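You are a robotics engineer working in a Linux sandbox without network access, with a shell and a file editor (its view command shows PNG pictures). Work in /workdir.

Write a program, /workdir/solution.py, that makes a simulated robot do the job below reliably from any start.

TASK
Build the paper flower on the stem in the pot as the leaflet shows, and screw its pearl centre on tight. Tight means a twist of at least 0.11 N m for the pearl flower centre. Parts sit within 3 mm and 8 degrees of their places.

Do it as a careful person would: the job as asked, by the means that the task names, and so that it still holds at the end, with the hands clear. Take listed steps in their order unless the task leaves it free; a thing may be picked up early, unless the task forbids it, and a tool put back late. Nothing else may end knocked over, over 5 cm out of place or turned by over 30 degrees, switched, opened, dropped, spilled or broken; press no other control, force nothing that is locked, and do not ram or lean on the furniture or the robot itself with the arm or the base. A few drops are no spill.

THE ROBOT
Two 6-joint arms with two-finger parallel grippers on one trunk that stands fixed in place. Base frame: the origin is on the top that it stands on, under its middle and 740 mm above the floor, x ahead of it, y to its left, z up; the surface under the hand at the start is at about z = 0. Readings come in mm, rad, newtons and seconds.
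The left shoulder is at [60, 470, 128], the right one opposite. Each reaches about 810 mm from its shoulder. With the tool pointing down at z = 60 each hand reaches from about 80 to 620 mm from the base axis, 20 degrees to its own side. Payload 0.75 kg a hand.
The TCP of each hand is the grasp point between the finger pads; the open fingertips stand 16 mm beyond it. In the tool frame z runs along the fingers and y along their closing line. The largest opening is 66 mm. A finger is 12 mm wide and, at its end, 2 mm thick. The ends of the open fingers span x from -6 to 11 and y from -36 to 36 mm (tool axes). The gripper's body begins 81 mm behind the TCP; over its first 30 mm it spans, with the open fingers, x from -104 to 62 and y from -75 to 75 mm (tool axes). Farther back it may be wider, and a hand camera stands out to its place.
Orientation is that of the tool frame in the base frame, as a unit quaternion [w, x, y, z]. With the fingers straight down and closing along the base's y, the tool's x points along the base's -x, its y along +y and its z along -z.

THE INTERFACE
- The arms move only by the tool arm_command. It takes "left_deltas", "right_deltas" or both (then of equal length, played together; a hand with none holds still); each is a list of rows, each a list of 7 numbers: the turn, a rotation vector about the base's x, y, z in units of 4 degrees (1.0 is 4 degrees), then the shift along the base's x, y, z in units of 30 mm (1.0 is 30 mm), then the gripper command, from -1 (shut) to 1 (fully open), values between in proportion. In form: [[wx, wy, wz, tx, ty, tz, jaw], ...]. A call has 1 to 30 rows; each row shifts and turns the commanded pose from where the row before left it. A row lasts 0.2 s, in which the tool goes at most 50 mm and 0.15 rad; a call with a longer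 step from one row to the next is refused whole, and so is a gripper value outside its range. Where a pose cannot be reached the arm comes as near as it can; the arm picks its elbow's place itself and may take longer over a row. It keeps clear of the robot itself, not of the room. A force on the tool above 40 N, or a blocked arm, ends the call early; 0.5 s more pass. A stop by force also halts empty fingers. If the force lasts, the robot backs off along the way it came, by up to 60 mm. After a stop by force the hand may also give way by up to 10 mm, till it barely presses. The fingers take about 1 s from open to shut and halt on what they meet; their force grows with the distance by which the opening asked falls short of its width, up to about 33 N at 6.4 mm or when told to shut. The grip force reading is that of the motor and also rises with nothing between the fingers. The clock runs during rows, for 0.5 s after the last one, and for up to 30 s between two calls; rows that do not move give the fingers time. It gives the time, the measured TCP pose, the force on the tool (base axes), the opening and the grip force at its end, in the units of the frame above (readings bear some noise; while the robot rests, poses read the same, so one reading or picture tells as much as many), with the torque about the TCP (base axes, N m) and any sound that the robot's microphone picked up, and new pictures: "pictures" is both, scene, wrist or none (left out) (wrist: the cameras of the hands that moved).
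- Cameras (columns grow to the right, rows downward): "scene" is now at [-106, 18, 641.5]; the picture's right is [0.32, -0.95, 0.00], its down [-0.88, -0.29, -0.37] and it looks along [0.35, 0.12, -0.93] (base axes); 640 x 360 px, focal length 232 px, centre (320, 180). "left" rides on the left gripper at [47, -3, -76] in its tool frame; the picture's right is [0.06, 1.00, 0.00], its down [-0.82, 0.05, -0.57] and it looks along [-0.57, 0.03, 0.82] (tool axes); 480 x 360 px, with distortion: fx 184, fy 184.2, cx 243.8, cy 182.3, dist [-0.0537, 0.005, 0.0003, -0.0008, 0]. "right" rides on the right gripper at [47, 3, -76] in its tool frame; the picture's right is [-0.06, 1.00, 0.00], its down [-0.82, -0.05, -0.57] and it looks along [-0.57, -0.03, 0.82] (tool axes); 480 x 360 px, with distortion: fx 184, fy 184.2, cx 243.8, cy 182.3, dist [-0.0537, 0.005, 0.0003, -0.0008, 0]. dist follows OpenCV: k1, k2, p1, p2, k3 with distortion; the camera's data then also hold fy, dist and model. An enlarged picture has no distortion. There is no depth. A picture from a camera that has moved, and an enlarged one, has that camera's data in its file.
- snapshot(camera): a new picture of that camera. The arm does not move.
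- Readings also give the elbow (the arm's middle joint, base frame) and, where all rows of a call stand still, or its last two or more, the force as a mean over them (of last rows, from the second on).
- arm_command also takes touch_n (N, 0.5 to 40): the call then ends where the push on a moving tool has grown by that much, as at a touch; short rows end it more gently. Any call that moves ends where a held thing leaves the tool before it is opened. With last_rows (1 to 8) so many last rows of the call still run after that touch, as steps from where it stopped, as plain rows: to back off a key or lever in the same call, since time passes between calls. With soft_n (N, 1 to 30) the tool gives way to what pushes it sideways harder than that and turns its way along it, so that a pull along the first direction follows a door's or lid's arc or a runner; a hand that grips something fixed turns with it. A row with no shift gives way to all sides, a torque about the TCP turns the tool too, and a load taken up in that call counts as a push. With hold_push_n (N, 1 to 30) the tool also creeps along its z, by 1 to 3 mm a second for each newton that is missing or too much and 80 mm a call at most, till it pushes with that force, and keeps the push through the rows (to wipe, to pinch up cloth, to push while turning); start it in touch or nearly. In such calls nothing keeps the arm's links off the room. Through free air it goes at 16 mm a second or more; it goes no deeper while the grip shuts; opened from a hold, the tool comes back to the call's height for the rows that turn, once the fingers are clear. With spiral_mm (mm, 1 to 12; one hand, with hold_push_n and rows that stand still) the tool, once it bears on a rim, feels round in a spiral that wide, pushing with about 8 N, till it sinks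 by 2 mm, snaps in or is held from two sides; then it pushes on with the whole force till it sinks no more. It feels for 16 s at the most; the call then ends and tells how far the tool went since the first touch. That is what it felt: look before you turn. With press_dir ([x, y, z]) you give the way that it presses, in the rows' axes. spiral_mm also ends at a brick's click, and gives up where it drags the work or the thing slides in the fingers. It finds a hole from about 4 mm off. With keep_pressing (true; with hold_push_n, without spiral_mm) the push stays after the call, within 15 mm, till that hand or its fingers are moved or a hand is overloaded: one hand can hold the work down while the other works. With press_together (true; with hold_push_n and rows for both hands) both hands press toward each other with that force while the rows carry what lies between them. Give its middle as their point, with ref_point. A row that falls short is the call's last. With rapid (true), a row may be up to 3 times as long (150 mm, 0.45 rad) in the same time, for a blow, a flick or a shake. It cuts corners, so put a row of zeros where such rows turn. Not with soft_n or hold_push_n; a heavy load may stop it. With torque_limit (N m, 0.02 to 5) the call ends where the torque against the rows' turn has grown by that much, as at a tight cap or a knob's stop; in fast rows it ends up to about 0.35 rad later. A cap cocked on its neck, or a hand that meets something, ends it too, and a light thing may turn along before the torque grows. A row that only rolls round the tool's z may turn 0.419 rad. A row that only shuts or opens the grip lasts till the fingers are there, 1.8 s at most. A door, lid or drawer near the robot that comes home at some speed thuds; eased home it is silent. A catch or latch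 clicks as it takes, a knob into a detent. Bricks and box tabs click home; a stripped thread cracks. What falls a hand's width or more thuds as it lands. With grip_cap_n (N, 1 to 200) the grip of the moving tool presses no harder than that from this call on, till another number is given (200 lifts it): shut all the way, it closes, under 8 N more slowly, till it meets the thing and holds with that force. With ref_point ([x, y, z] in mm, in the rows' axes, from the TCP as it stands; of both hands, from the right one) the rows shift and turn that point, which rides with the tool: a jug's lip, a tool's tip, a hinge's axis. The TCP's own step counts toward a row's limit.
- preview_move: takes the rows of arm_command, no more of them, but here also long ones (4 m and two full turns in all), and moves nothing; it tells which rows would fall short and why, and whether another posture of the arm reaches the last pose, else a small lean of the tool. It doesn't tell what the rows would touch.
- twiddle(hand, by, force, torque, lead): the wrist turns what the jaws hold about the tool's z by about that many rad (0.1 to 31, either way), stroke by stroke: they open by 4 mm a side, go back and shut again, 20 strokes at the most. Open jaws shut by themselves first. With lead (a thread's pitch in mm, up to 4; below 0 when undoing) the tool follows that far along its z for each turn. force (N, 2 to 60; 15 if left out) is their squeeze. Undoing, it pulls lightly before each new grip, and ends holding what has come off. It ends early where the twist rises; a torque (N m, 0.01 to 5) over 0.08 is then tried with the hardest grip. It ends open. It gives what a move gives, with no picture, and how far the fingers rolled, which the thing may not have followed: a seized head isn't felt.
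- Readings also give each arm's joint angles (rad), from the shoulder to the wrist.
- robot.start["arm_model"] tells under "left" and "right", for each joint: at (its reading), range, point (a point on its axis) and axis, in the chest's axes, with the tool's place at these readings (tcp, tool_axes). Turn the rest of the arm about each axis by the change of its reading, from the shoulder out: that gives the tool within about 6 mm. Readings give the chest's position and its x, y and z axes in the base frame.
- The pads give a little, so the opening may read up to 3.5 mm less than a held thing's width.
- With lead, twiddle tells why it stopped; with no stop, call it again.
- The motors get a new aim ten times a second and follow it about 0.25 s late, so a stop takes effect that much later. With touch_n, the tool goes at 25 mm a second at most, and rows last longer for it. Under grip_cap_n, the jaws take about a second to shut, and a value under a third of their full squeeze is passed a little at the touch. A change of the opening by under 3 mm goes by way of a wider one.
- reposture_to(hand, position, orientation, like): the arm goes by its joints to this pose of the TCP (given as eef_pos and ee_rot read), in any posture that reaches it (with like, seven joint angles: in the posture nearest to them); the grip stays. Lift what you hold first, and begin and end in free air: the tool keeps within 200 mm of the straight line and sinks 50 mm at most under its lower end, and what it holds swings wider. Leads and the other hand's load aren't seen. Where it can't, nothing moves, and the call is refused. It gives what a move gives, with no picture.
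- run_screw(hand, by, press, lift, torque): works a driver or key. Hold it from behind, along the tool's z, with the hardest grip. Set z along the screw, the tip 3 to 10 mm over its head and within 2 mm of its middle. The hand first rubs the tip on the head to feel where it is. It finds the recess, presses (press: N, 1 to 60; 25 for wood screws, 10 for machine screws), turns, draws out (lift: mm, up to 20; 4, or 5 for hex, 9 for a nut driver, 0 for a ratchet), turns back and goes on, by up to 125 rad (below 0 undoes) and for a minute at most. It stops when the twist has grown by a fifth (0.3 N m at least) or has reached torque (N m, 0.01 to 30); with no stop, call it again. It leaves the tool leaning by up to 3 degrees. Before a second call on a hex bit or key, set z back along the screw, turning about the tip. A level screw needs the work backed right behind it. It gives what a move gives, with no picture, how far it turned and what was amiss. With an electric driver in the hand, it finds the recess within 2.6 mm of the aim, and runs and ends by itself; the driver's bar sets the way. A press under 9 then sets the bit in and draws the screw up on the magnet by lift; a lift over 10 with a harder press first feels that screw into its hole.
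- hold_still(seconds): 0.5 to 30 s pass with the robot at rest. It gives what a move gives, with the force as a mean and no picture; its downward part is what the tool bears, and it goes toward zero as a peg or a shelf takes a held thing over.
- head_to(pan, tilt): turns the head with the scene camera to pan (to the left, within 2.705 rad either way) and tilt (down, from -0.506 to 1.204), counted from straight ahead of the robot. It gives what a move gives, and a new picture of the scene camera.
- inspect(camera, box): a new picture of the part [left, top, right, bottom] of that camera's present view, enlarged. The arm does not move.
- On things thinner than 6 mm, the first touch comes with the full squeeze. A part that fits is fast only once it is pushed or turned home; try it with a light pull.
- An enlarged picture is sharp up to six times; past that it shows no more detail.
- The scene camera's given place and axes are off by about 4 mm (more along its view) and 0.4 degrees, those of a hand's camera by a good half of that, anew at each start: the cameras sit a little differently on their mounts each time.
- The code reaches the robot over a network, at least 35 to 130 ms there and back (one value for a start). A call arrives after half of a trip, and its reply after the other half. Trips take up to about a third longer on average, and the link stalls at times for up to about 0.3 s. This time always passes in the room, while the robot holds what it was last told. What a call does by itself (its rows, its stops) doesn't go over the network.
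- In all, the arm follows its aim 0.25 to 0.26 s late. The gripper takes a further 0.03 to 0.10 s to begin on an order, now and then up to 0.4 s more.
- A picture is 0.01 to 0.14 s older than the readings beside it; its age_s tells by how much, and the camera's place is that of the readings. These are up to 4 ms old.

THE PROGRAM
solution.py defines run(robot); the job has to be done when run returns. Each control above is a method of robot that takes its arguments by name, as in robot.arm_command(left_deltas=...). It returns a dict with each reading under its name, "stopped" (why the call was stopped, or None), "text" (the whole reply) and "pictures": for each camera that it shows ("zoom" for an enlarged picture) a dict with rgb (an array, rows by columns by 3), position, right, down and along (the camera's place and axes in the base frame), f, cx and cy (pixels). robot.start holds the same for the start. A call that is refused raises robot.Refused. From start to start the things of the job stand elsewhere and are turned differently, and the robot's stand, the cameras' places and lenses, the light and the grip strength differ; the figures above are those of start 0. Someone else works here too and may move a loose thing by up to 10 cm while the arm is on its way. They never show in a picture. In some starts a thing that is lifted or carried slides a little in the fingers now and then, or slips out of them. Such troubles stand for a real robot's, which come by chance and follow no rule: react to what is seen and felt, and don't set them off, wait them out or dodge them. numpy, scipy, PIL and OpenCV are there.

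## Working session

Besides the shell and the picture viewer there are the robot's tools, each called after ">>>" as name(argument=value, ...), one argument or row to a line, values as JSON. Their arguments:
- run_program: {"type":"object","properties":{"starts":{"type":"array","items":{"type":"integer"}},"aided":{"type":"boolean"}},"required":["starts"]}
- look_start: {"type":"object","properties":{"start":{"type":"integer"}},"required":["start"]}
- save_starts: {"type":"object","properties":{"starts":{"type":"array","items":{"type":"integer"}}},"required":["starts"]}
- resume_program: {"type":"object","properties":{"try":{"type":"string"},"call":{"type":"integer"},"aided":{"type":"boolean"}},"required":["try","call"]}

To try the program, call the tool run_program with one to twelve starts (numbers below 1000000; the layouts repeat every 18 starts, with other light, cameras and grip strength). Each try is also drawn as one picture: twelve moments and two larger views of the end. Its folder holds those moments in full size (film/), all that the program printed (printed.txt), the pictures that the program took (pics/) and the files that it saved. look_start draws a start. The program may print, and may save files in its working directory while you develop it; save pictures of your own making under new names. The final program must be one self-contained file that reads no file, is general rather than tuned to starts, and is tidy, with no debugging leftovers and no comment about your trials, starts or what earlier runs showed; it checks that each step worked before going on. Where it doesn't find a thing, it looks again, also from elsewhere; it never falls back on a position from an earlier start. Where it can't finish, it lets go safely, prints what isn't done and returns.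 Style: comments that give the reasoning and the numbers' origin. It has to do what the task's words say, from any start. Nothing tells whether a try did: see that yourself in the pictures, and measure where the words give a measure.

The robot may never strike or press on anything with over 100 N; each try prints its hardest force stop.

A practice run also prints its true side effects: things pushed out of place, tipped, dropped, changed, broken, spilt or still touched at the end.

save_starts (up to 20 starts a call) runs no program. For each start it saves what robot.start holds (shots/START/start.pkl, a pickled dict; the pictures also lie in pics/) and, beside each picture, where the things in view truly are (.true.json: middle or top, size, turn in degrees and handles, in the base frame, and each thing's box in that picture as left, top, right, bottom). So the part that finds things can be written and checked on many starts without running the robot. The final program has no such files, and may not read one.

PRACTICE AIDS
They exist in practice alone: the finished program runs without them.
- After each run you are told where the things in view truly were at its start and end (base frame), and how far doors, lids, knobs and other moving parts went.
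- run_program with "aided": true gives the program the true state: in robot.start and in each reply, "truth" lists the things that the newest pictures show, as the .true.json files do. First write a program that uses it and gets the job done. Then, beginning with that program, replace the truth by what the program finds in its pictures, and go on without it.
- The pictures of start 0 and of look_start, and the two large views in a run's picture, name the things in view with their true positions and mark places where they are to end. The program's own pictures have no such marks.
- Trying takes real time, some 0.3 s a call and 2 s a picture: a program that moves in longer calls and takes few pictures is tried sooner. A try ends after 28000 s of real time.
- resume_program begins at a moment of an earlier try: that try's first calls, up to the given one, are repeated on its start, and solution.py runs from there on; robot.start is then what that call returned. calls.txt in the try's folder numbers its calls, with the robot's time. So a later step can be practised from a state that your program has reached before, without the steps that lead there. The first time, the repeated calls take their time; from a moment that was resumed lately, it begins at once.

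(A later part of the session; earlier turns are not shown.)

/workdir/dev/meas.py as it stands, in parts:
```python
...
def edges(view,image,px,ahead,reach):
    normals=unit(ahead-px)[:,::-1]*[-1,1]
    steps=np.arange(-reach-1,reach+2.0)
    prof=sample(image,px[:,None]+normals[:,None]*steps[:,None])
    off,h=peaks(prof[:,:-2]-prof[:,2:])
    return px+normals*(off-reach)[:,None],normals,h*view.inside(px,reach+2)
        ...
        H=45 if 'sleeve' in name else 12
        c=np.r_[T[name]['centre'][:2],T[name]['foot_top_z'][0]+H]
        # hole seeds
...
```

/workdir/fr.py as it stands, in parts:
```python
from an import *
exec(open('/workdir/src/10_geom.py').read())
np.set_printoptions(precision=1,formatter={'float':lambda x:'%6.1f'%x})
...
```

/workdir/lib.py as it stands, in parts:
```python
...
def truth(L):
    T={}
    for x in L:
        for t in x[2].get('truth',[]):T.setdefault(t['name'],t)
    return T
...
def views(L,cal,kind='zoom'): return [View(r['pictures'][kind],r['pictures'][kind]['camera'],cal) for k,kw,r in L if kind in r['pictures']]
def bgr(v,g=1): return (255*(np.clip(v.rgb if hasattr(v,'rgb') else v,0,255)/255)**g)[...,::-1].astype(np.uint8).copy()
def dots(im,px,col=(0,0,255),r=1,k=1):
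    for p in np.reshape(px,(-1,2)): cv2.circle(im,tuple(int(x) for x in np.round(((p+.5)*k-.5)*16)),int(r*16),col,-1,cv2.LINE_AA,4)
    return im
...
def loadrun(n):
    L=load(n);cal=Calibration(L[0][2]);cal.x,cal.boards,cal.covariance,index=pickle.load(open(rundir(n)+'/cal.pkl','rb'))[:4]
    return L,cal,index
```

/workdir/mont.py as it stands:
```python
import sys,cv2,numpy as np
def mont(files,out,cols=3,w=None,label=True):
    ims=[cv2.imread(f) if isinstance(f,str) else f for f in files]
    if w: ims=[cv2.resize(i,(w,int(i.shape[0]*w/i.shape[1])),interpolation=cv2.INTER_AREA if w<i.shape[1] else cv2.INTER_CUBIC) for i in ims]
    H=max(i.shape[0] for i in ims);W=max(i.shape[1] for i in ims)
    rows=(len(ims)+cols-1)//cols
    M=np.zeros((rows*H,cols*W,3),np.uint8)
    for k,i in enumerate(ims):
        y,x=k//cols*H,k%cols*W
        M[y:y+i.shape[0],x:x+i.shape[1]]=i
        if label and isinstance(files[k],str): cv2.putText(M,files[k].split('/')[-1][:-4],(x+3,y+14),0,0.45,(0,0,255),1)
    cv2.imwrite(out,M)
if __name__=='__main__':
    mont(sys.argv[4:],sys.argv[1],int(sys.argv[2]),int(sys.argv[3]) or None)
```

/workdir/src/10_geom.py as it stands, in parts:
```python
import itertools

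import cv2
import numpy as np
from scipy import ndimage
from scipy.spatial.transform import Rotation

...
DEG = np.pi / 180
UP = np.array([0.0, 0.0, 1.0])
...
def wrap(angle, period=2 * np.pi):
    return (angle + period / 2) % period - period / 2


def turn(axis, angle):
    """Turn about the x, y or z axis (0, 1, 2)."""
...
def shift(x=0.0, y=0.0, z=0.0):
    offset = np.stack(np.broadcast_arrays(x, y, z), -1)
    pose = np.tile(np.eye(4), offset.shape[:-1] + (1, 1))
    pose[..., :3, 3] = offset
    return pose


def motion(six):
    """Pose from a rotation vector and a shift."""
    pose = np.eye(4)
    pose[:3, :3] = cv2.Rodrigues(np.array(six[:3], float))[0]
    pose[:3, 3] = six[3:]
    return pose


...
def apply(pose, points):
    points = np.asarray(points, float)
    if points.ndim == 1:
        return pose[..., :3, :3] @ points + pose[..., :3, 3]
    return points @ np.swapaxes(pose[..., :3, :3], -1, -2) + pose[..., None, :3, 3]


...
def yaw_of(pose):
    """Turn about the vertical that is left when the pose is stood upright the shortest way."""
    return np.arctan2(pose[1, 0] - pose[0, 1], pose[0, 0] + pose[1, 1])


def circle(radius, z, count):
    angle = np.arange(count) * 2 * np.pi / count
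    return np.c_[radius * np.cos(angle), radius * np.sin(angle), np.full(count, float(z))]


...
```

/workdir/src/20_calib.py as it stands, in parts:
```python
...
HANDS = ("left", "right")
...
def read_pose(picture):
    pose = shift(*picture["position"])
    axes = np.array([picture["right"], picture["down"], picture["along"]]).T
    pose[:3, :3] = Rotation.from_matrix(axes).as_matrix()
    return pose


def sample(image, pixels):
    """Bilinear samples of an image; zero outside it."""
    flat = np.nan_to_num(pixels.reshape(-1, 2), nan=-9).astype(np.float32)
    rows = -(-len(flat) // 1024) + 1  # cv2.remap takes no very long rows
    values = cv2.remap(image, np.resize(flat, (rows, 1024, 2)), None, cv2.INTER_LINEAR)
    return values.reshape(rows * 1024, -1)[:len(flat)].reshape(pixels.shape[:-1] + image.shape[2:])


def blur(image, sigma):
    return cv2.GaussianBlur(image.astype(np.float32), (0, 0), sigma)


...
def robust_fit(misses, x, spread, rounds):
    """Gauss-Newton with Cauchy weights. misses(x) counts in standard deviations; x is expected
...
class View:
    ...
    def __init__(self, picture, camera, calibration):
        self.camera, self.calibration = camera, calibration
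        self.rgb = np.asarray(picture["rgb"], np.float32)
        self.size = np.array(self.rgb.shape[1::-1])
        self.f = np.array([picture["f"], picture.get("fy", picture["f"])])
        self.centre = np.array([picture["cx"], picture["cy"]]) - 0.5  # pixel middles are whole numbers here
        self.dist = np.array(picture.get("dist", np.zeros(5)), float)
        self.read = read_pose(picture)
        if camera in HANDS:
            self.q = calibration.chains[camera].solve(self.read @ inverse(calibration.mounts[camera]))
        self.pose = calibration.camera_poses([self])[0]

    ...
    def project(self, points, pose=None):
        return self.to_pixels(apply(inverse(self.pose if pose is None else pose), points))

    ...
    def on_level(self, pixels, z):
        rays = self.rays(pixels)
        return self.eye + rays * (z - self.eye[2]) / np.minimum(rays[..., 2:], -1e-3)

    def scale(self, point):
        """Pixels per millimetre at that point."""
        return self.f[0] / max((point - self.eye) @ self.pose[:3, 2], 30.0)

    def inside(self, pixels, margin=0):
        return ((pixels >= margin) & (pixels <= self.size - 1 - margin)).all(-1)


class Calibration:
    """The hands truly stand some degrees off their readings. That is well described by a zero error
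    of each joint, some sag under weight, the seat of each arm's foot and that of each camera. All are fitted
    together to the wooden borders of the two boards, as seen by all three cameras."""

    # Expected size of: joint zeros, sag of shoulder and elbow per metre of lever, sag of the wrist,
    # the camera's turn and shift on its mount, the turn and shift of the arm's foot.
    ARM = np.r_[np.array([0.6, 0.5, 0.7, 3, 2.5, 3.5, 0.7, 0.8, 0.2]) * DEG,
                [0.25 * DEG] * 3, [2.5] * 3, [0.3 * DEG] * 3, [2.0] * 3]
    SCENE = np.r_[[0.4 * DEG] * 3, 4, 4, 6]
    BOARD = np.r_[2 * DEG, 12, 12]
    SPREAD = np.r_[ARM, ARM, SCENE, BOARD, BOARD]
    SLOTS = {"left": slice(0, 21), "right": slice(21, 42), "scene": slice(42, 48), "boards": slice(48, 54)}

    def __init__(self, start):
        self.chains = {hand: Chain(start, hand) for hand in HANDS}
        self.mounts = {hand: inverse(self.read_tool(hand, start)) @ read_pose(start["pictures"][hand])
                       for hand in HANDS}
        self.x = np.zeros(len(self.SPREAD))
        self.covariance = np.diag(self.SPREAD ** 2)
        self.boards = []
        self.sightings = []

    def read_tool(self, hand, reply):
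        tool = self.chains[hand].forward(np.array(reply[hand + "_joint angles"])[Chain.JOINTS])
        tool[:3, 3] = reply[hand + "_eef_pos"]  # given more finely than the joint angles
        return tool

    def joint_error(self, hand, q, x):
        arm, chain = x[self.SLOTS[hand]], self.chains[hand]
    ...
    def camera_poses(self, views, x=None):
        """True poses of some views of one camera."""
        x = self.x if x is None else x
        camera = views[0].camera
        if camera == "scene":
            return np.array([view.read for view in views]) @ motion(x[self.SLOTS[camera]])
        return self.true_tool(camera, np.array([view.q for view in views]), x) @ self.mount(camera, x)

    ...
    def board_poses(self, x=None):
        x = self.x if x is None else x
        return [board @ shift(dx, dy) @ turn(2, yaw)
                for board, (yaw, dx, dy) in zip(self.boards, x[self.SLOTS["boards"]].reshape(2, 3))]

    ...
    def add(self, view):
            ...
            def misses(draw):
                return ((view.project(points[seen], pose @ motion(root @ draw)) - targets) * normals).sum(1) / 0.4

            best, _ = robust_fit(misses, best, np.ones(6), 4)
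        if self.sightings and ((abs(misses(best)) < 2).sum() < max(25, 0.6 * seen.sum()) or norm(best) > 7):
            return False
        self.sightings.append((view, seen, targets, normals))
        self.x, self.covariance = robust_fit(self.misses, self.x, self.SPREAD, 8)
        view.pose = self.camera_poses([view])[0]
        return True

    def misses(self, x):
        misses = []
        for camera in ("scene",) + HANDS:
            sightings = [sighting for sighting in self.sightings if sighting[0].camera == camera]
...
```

View /tmp/m.png

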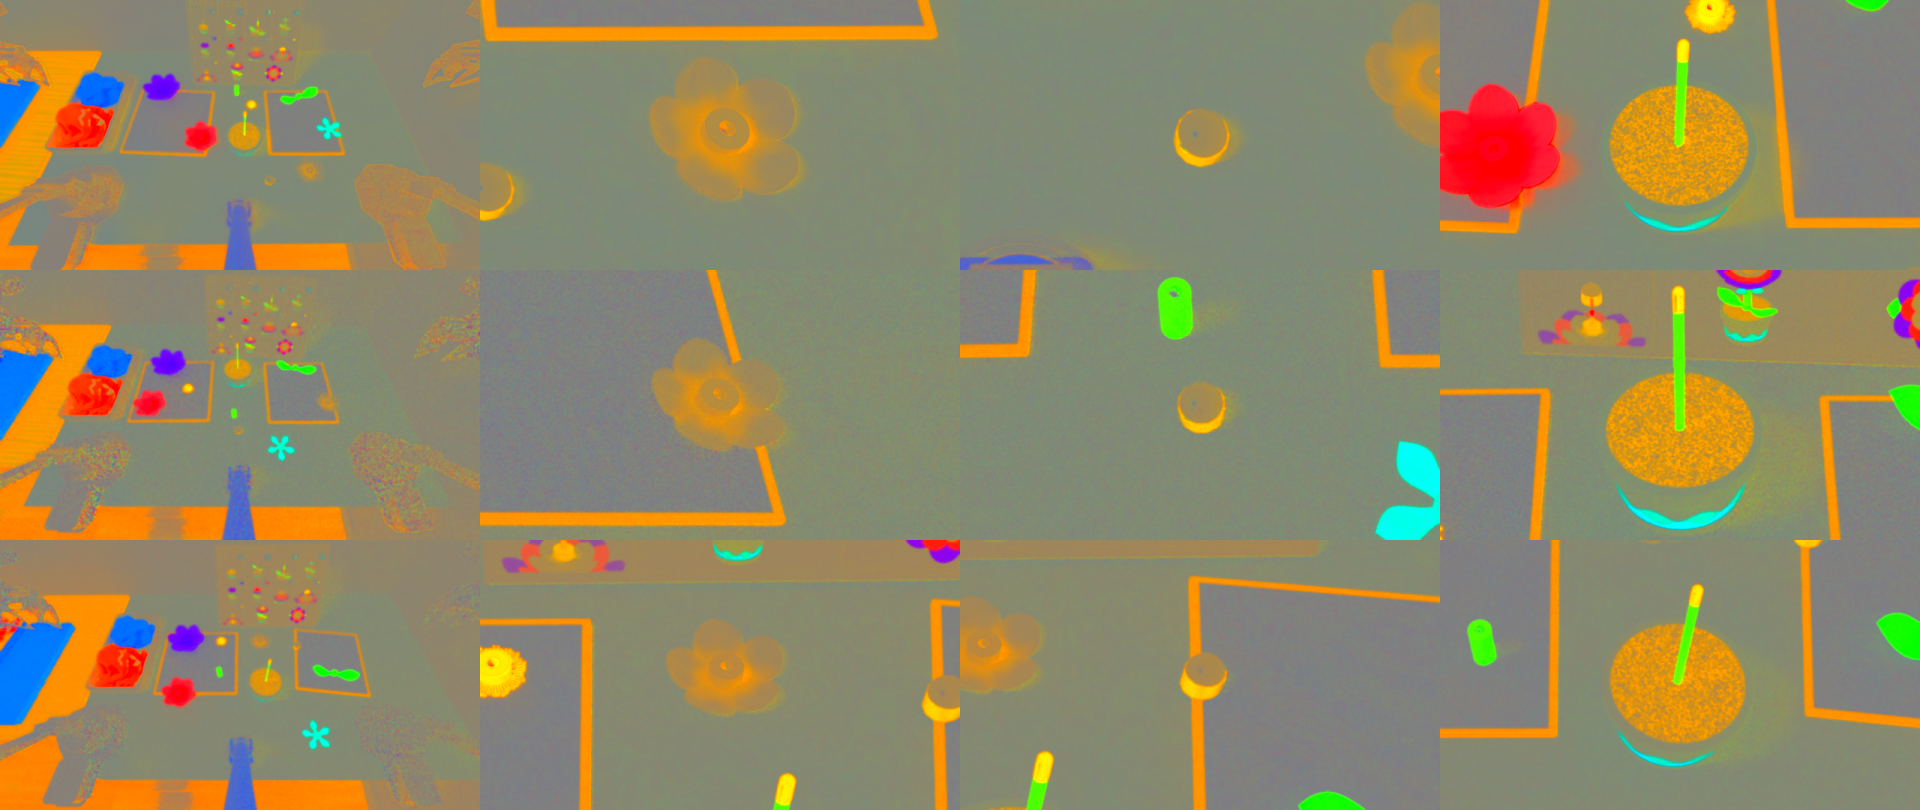

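```bash
cd /workdir
cat > dev/petals.py <<'E'
from lib import *
from dev.meas import edges
from scipy.interpolate import CubicSpline
def chroma(rgb):
    r,g,b=np.moveaxis(rgb,-1,0);return ((2*r-g-b)/2+1j*(g-b)*.866)/((r+g+b)/3+12)
P={'green paper leaf pair':(2,114,.6,[[22,8,3],[34,15,5],[48,21,9],[62,19,14],[74,10,19],[83,0,24]]),
'teal paper calyx':(5,170,.65,[[16,5,2],[22,8,3],[29,10.5,4],[36,10,6],[43,6,8],[49,0,10]]),
'large purple petal ring':(6,-97,.38,[[42,23,17],[51,23,21],[59,20,25],[66,15,28],[70.5,8,29],[72.5,0,30]]),
'pink petal ring':(6,-5,.45,[[35,19,13],[41,18.5,16],[47,16,19],[52,12,21],[56,6,22],[57.5,0,23]]),
'small white petal ring':(5,38,.1,[[23,15,7],[28,15.5,9],[33,13.5,12],[37,10,14],[40,5,15],[41.5,0,15]])}
def outline(tab,n,d=0):
    h=CubicSpline(np.linspace(0,1,len(tab)),tab)(np.linspace(0,.95,12)+d);g=CubicSpline(np.linspace(0,1,len(tab)),tab)(np.linspace(0,.95,12)-d)*[1,-1,1]
    return apply(turn(2,np.arange(n)*2*np.pi/n),np.r_[h,g]).reshape(-1,3)
D={k:[] for k in P}
for n in ('10.1','10.2','10.14'):
  L,cal,index=loadrun(n);V=views(L,cal);T=truth(L)
  g=np.stack(np.meshgrid(np.linspace(-120,120,25),np.linspace(-110,110,25),[0]),-1).reshape(-1,3)
  bal={}
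  for cam in ('scene','left','right'):
    o=[]
    for v in views(L,cal,cam):
        px=v.project(np.concatenate([apply(B,g) for B in cal.board_poses()]));c=sample(blur(v.rgb,1),px[v.inside(px,3)]);c=c[c.max(1)>0.5*np.percentile(v.rgb,70)]
        o.append(c/c.mean(1,keepdims=True))
    bal[cam]=np.median(np.concatenate(o),0)
  for name,(fold,hue,sat,tab) in P.items():
    for v,x in zip(V,index):
      if x[0]!=name: continue
      c=np.r_[T[name]['centre'][:2],T[name]['foot_top_z'][0]+12]
      gl=np.log(blur(v.rgb.mean(2),.8)+20);s=v.scale(c)
      d=blur(gl,s*2)-blur(gl,s*5);yy,xx=np.indices(d.shape);p=v.project(c);d[np.hypot(xx-p[0],yy-p[1])>s*12]=9
      c=v.on_level(np.array([cv2.minMaxLoc(d)[2]],float),c[2])[0]
      C=chroma(blur(v.rgb,.8)/bal[v.camera])*np.exp(-1j*hue*DEG)
      tint=np.clip((C.real-1.5*abs(C.imag))/sat,0,1).astype(np.float32)
      ys=np.arange(0,360/fold,2)*DEG;poses=shift(*c-UP*12)@turn(2,ys);o=outline(np.array(tab,float)*[.95,.7,1],fold)
      sc=sample(tint,v.project(apply(poses,o).reshape(-1,3))).reshape(len(ys),-1).sum(1)-sample(tint,v.project(apply(poses@turn(2,np.pi/fold),o).reshape(-1,3))).reshape(len(ys),-1).sum(1)
      D[name].append([v,blur(tint,.7),gl,poses[sc.argmax()],T[name]['yaw']])
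ims=[]
for name,(fold,hue,sat,tab) in P.items():
    tab=np.array(tab,float);S=D[name];x=np.zeros(18+6*len(S))
    def pts(x,i,d=0):
        t=tab+x[:18].reshape(6,3)
        return S[i][0].project(apply(S[i][3]@motion(x[18+6*i:24+6*i]),np.r_[outline(t,fold,-d),apply(turn(2,d),circle(12,12,24)),apply(turn(2,-d),circle(4.53,12,24))]))
    for reach in (5,3,2,1.2):
        E=[]
        for i,(v,tint,gl,pose,_) in enumerate(S):
            p,a=pts(x,i),pts(x,i,.01);r=int(reach*v.scale(pose[:3,3]))+1
            e=[np.concatenate(z) for z in zip(edges(v,tint,p[:-48],a[:-48],r),edges(v,gl*3,p[-48:],a[-48:],r//2+1))];E.append(e)
        def miss(x): return np.concatenate([((pts(x,i)-t)*nn).sum(1)[h>.2]/.6 for i,(t,nn,h) in enumerate(E)])
        sp=np.tile([1.5,3,4],6);sp[16]=1e-3
        x,_=robust_fit(miss,x,np.r_[sp,np.tile([.005,.005,.1,3,3,1.5],len(S))],3)
    print(name,(tab+x[:18].reshape(6,3)).round(1).tolist(),np.percentile(abs(miss(x)),[50,90]))
    print('  yaw',np.array([wrap(yaw_of(s[3]@motion(x[18+6*i:24+6*i]))/DEG-s[4],360/fold) for i,s in enumerate(S)]).round(1))
    for i in (1,3,6,11): ims.append(dots(bgr(S[i][0]),pts(x,i),(0,255,255),1.3))
mont(ims,'/tmp/m.png',4,420)
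E
./py dev/petals.py
```

```text
green paper leaf pair [[21.9, 9.7, 1.1], [35.5, 17.0, 2.4], [47.7, 21.6, 6.2], [61.4, 21.0, 11.7], [74.7, 12.0, 17.2], [83.6, 0.0, 22.3]] [0.65 1.73]
  yaw [-0.4 -0.6 -0.5 -0.5 -0.1 -0.2 -0.3 -0.2  0.4  0.5  0.4  0.5]
teal paper calyx [[15.1, 6.0, 1.1], [23.4, 9.5, 1.1], [31.5, 12.0, 1.9], [38.1, 10.7, 3.4], [43.6, 6.7, 4.9], [49.2, 0.0, 6.8]] [0.72 2.13]
  yaw [-0.1 -0.3 -0.5 -0.2 -0.2 -0.2 -0.4 -0.4  0.5  0.6  0.7  0.7]
large purple petal ring [[46.3, 26.1, 11.4], [51.4, 25.7, 15.1], [59.7, 22.4, 19.7], [67.7, 15.3, 24.3], [72.1, 6.8, 26.8], [73.2, -0.0, 28.2]] [0.99 3.29]
  yaw [-0.2  0.3  0.8  0.1  0.2  0.3 -0.1  0.5 -0.2  0.1  0.1 -0.1]
pink petal ring [[37.8, 21.1, 8.1], [43.7, 20.1, 11.5], [48.6, 17.7, 14.3], [51.5, 15.2, 16.2], [55.7, 9.8, 18.7], [58.5, 0.0, 20.8]] [0.89 3.53]
  yaw [ 0.1  0.3  0.3  1.2  0.2  0.6  0.5 -0.3 -0.4  0.3  0.6  0.8]
small white petal ring [[26.3, 18.3, 3.0], [32.7, 17.2, 6.4], [35.9, 15.2, 8.3], [37.3, 13.9, 9.1], [40.4, 9.3, 11.3], [42.7, 0.0, 12.8]] [0.95 3.11]
  yaw [ 0.1  0.2  0.2  0.4 -0.2 -0.3 -0.3  0.1  0.5  0.4  0.3  0.5]
```

View /tmp/m.png

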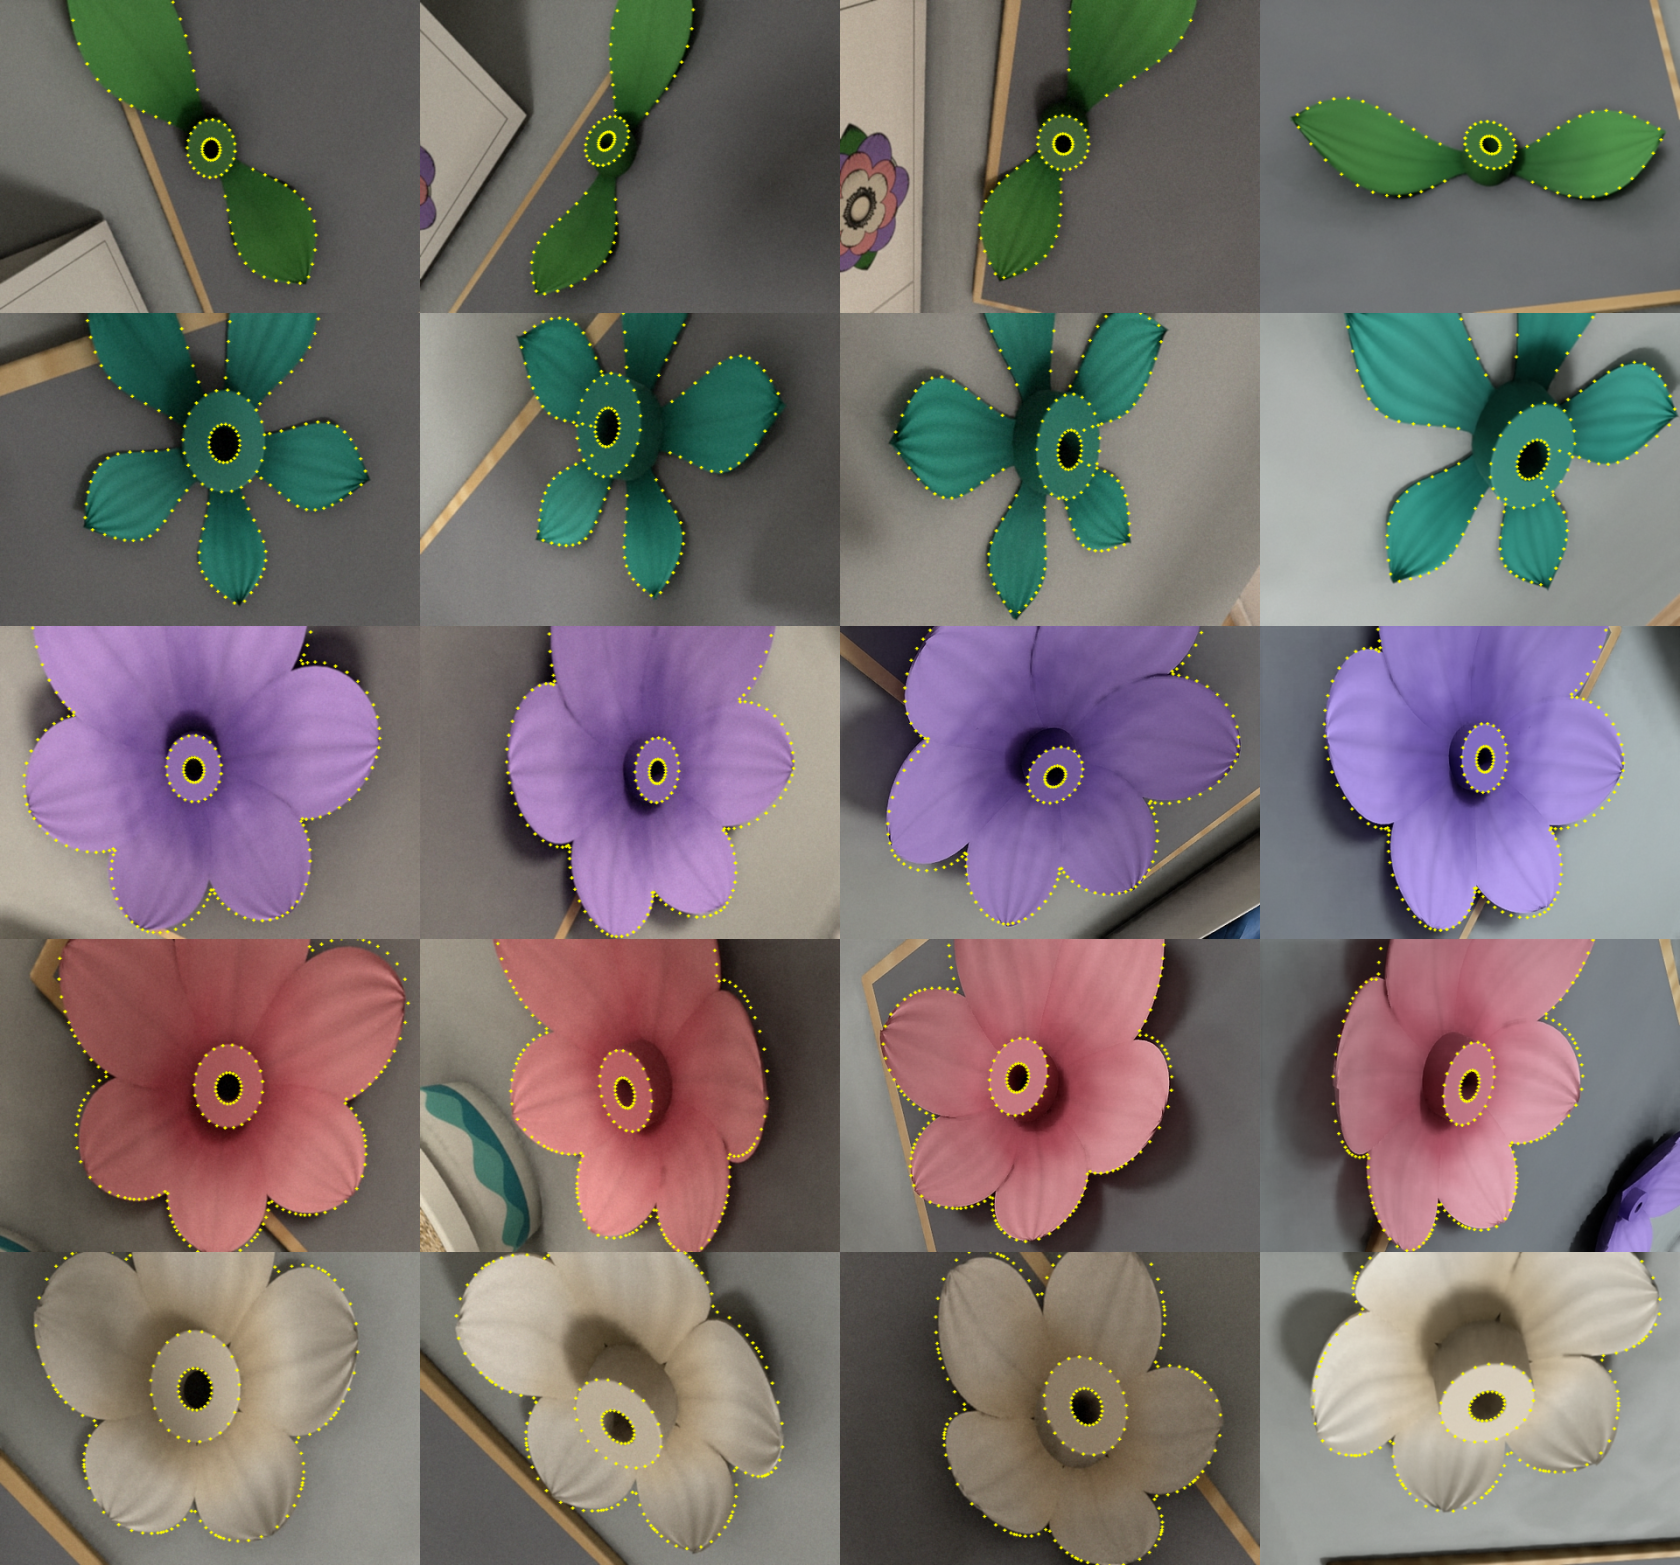

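```bash
cd /workdir && ./py - <<'E'
import re
p='src/10_geom.py';s=open(p).read()
s=s.replace("import itertools\n","import itertools\nfrom collections import namedtuple\nfrom functools import cached_property\n").replace("from scipy import ndimage\n","from scipy.interpolate import CubicSpline\n")
open(p,'w').write(s)
p='src/20_calib.py';s=open(p).read()
s=s.replace('''        return ((pixels >= margin) & (pixels <= self.size - 1 - margin)).all(-1)
''','''        return ((pixels >= margin) & (pixels <= self.size - 1 - margin)).all(-1)

    @cached_property
    def chroma(self):
        """Colour as a complex number: its angle is the hue, its size the saturation."""
        red, green, blue = np.moveaxis(blur(self.rgb, 0.8) / self.calibration.grey(self.camera), -1, 0)
        return (red - (green + blue) / 2 + 0.866j * (green - blue)) / ((red + green + blue) / 3 + 12)

    @cached_property
    def black(self):
        """Where the robot's own black parts may be."""
        return ((blur(self.rgb.max(2), 0.8) < 55) & (abs(self.chroma) < 0.25)).astype(np.float32)

    def layer(self, colour):
        """From 0 to 1, how much each pixel has of a colour (hue, saturation); for None, its brightness."""
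        if colour not in self.layers:
            if colour is None:
                layer = 1.5 * np.log(self.rgb.mean(2) + 20)
            else:
                along = self.chroma * np.exp(-1j * colour[0] * DEG) / colour[1]
                layer = np.clip(1.6 * (along.real - 1.5 * abs(along.imag)) - 0.45, 0, 1)
            self.layers[colour] = blur(layer, 0.9)
        return self.layers[colour]
''')
s=s.replace('''        self.read = read_pose(picture)
''','''        self.read = read_pose(picture)
        self.layers = {}
''')
s=s.replace('''        self.sightings = []

''','''        self.sightings = []
        self.greys = {camera: [] for camera in start["pictures"]}

    def grey(self, camera):
        """This camera's colour cast, as it shows on the grey boards."""
        return np.median(self.greys[camera] or [np.ones(3)], 0).astype(np.float32)

''')
s=s.replace('''        view.pose = self.camera_poses([view])[0]
        return True
''','''        view.pose = self.camera_poses([view])[0]
        spots = view.project(apply(np.array(self.board_poses()), np.r_[circle(60, 0, 40), circle(110, 0, 80)]))
        colours = sample(blur(view.rgb, 1.5), spots[view.inside(spots, 3) & (sample(robot, spots) == 0)])
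        self.greys[view.camera] += list(colours / colours.mean(1, keepdims=True))
        return True
''')
open(p,'w').write(s)
p='lib.py';s=open(p).read()
s=s.replace("    return L,cal,index","""    for cam in ('scene','left','right'):
        for v in views(L,cal,cam)[:10]:
            px=v.project(apply(np.array(cal.board_poses()),np.r_[circle(60,0,40),circle(110,0,80)]));c=sample(blur(v.rgb,1.5),px[v.inside(px,3)]);c=c[c.max(1)>0.5*np.percentile(v.rgb,70)]
            cal.greys[cam]+=list(c/c.mean(1,keepdims=True))
    return L,cal,index""")
open(p,'w').write(s)
E
cat > /tmp/a.py <<'E'
from lib import *
ims=[]
for n in ('10.1','10.2'):
  L,cal,index=loadrun(n);V=views(L,cal)
  ims+=[bgr(v,.7) for v,x in zip(V,index) if x[0]=='pearl flower centre' and x[1]!='scene']+[bgr(v,.7) for v,x in zip(V,index) if x[0]=='tip'][2::3]
  W=[v for h in HANDS for v in views(L,cal,h)[-2:-1]]
  ims+=[bgr(W[0],.7)]
mont(ims,'/tmp/m.png',4,480)
E
./py /tmp/a.py
```

```text
(no output)
```

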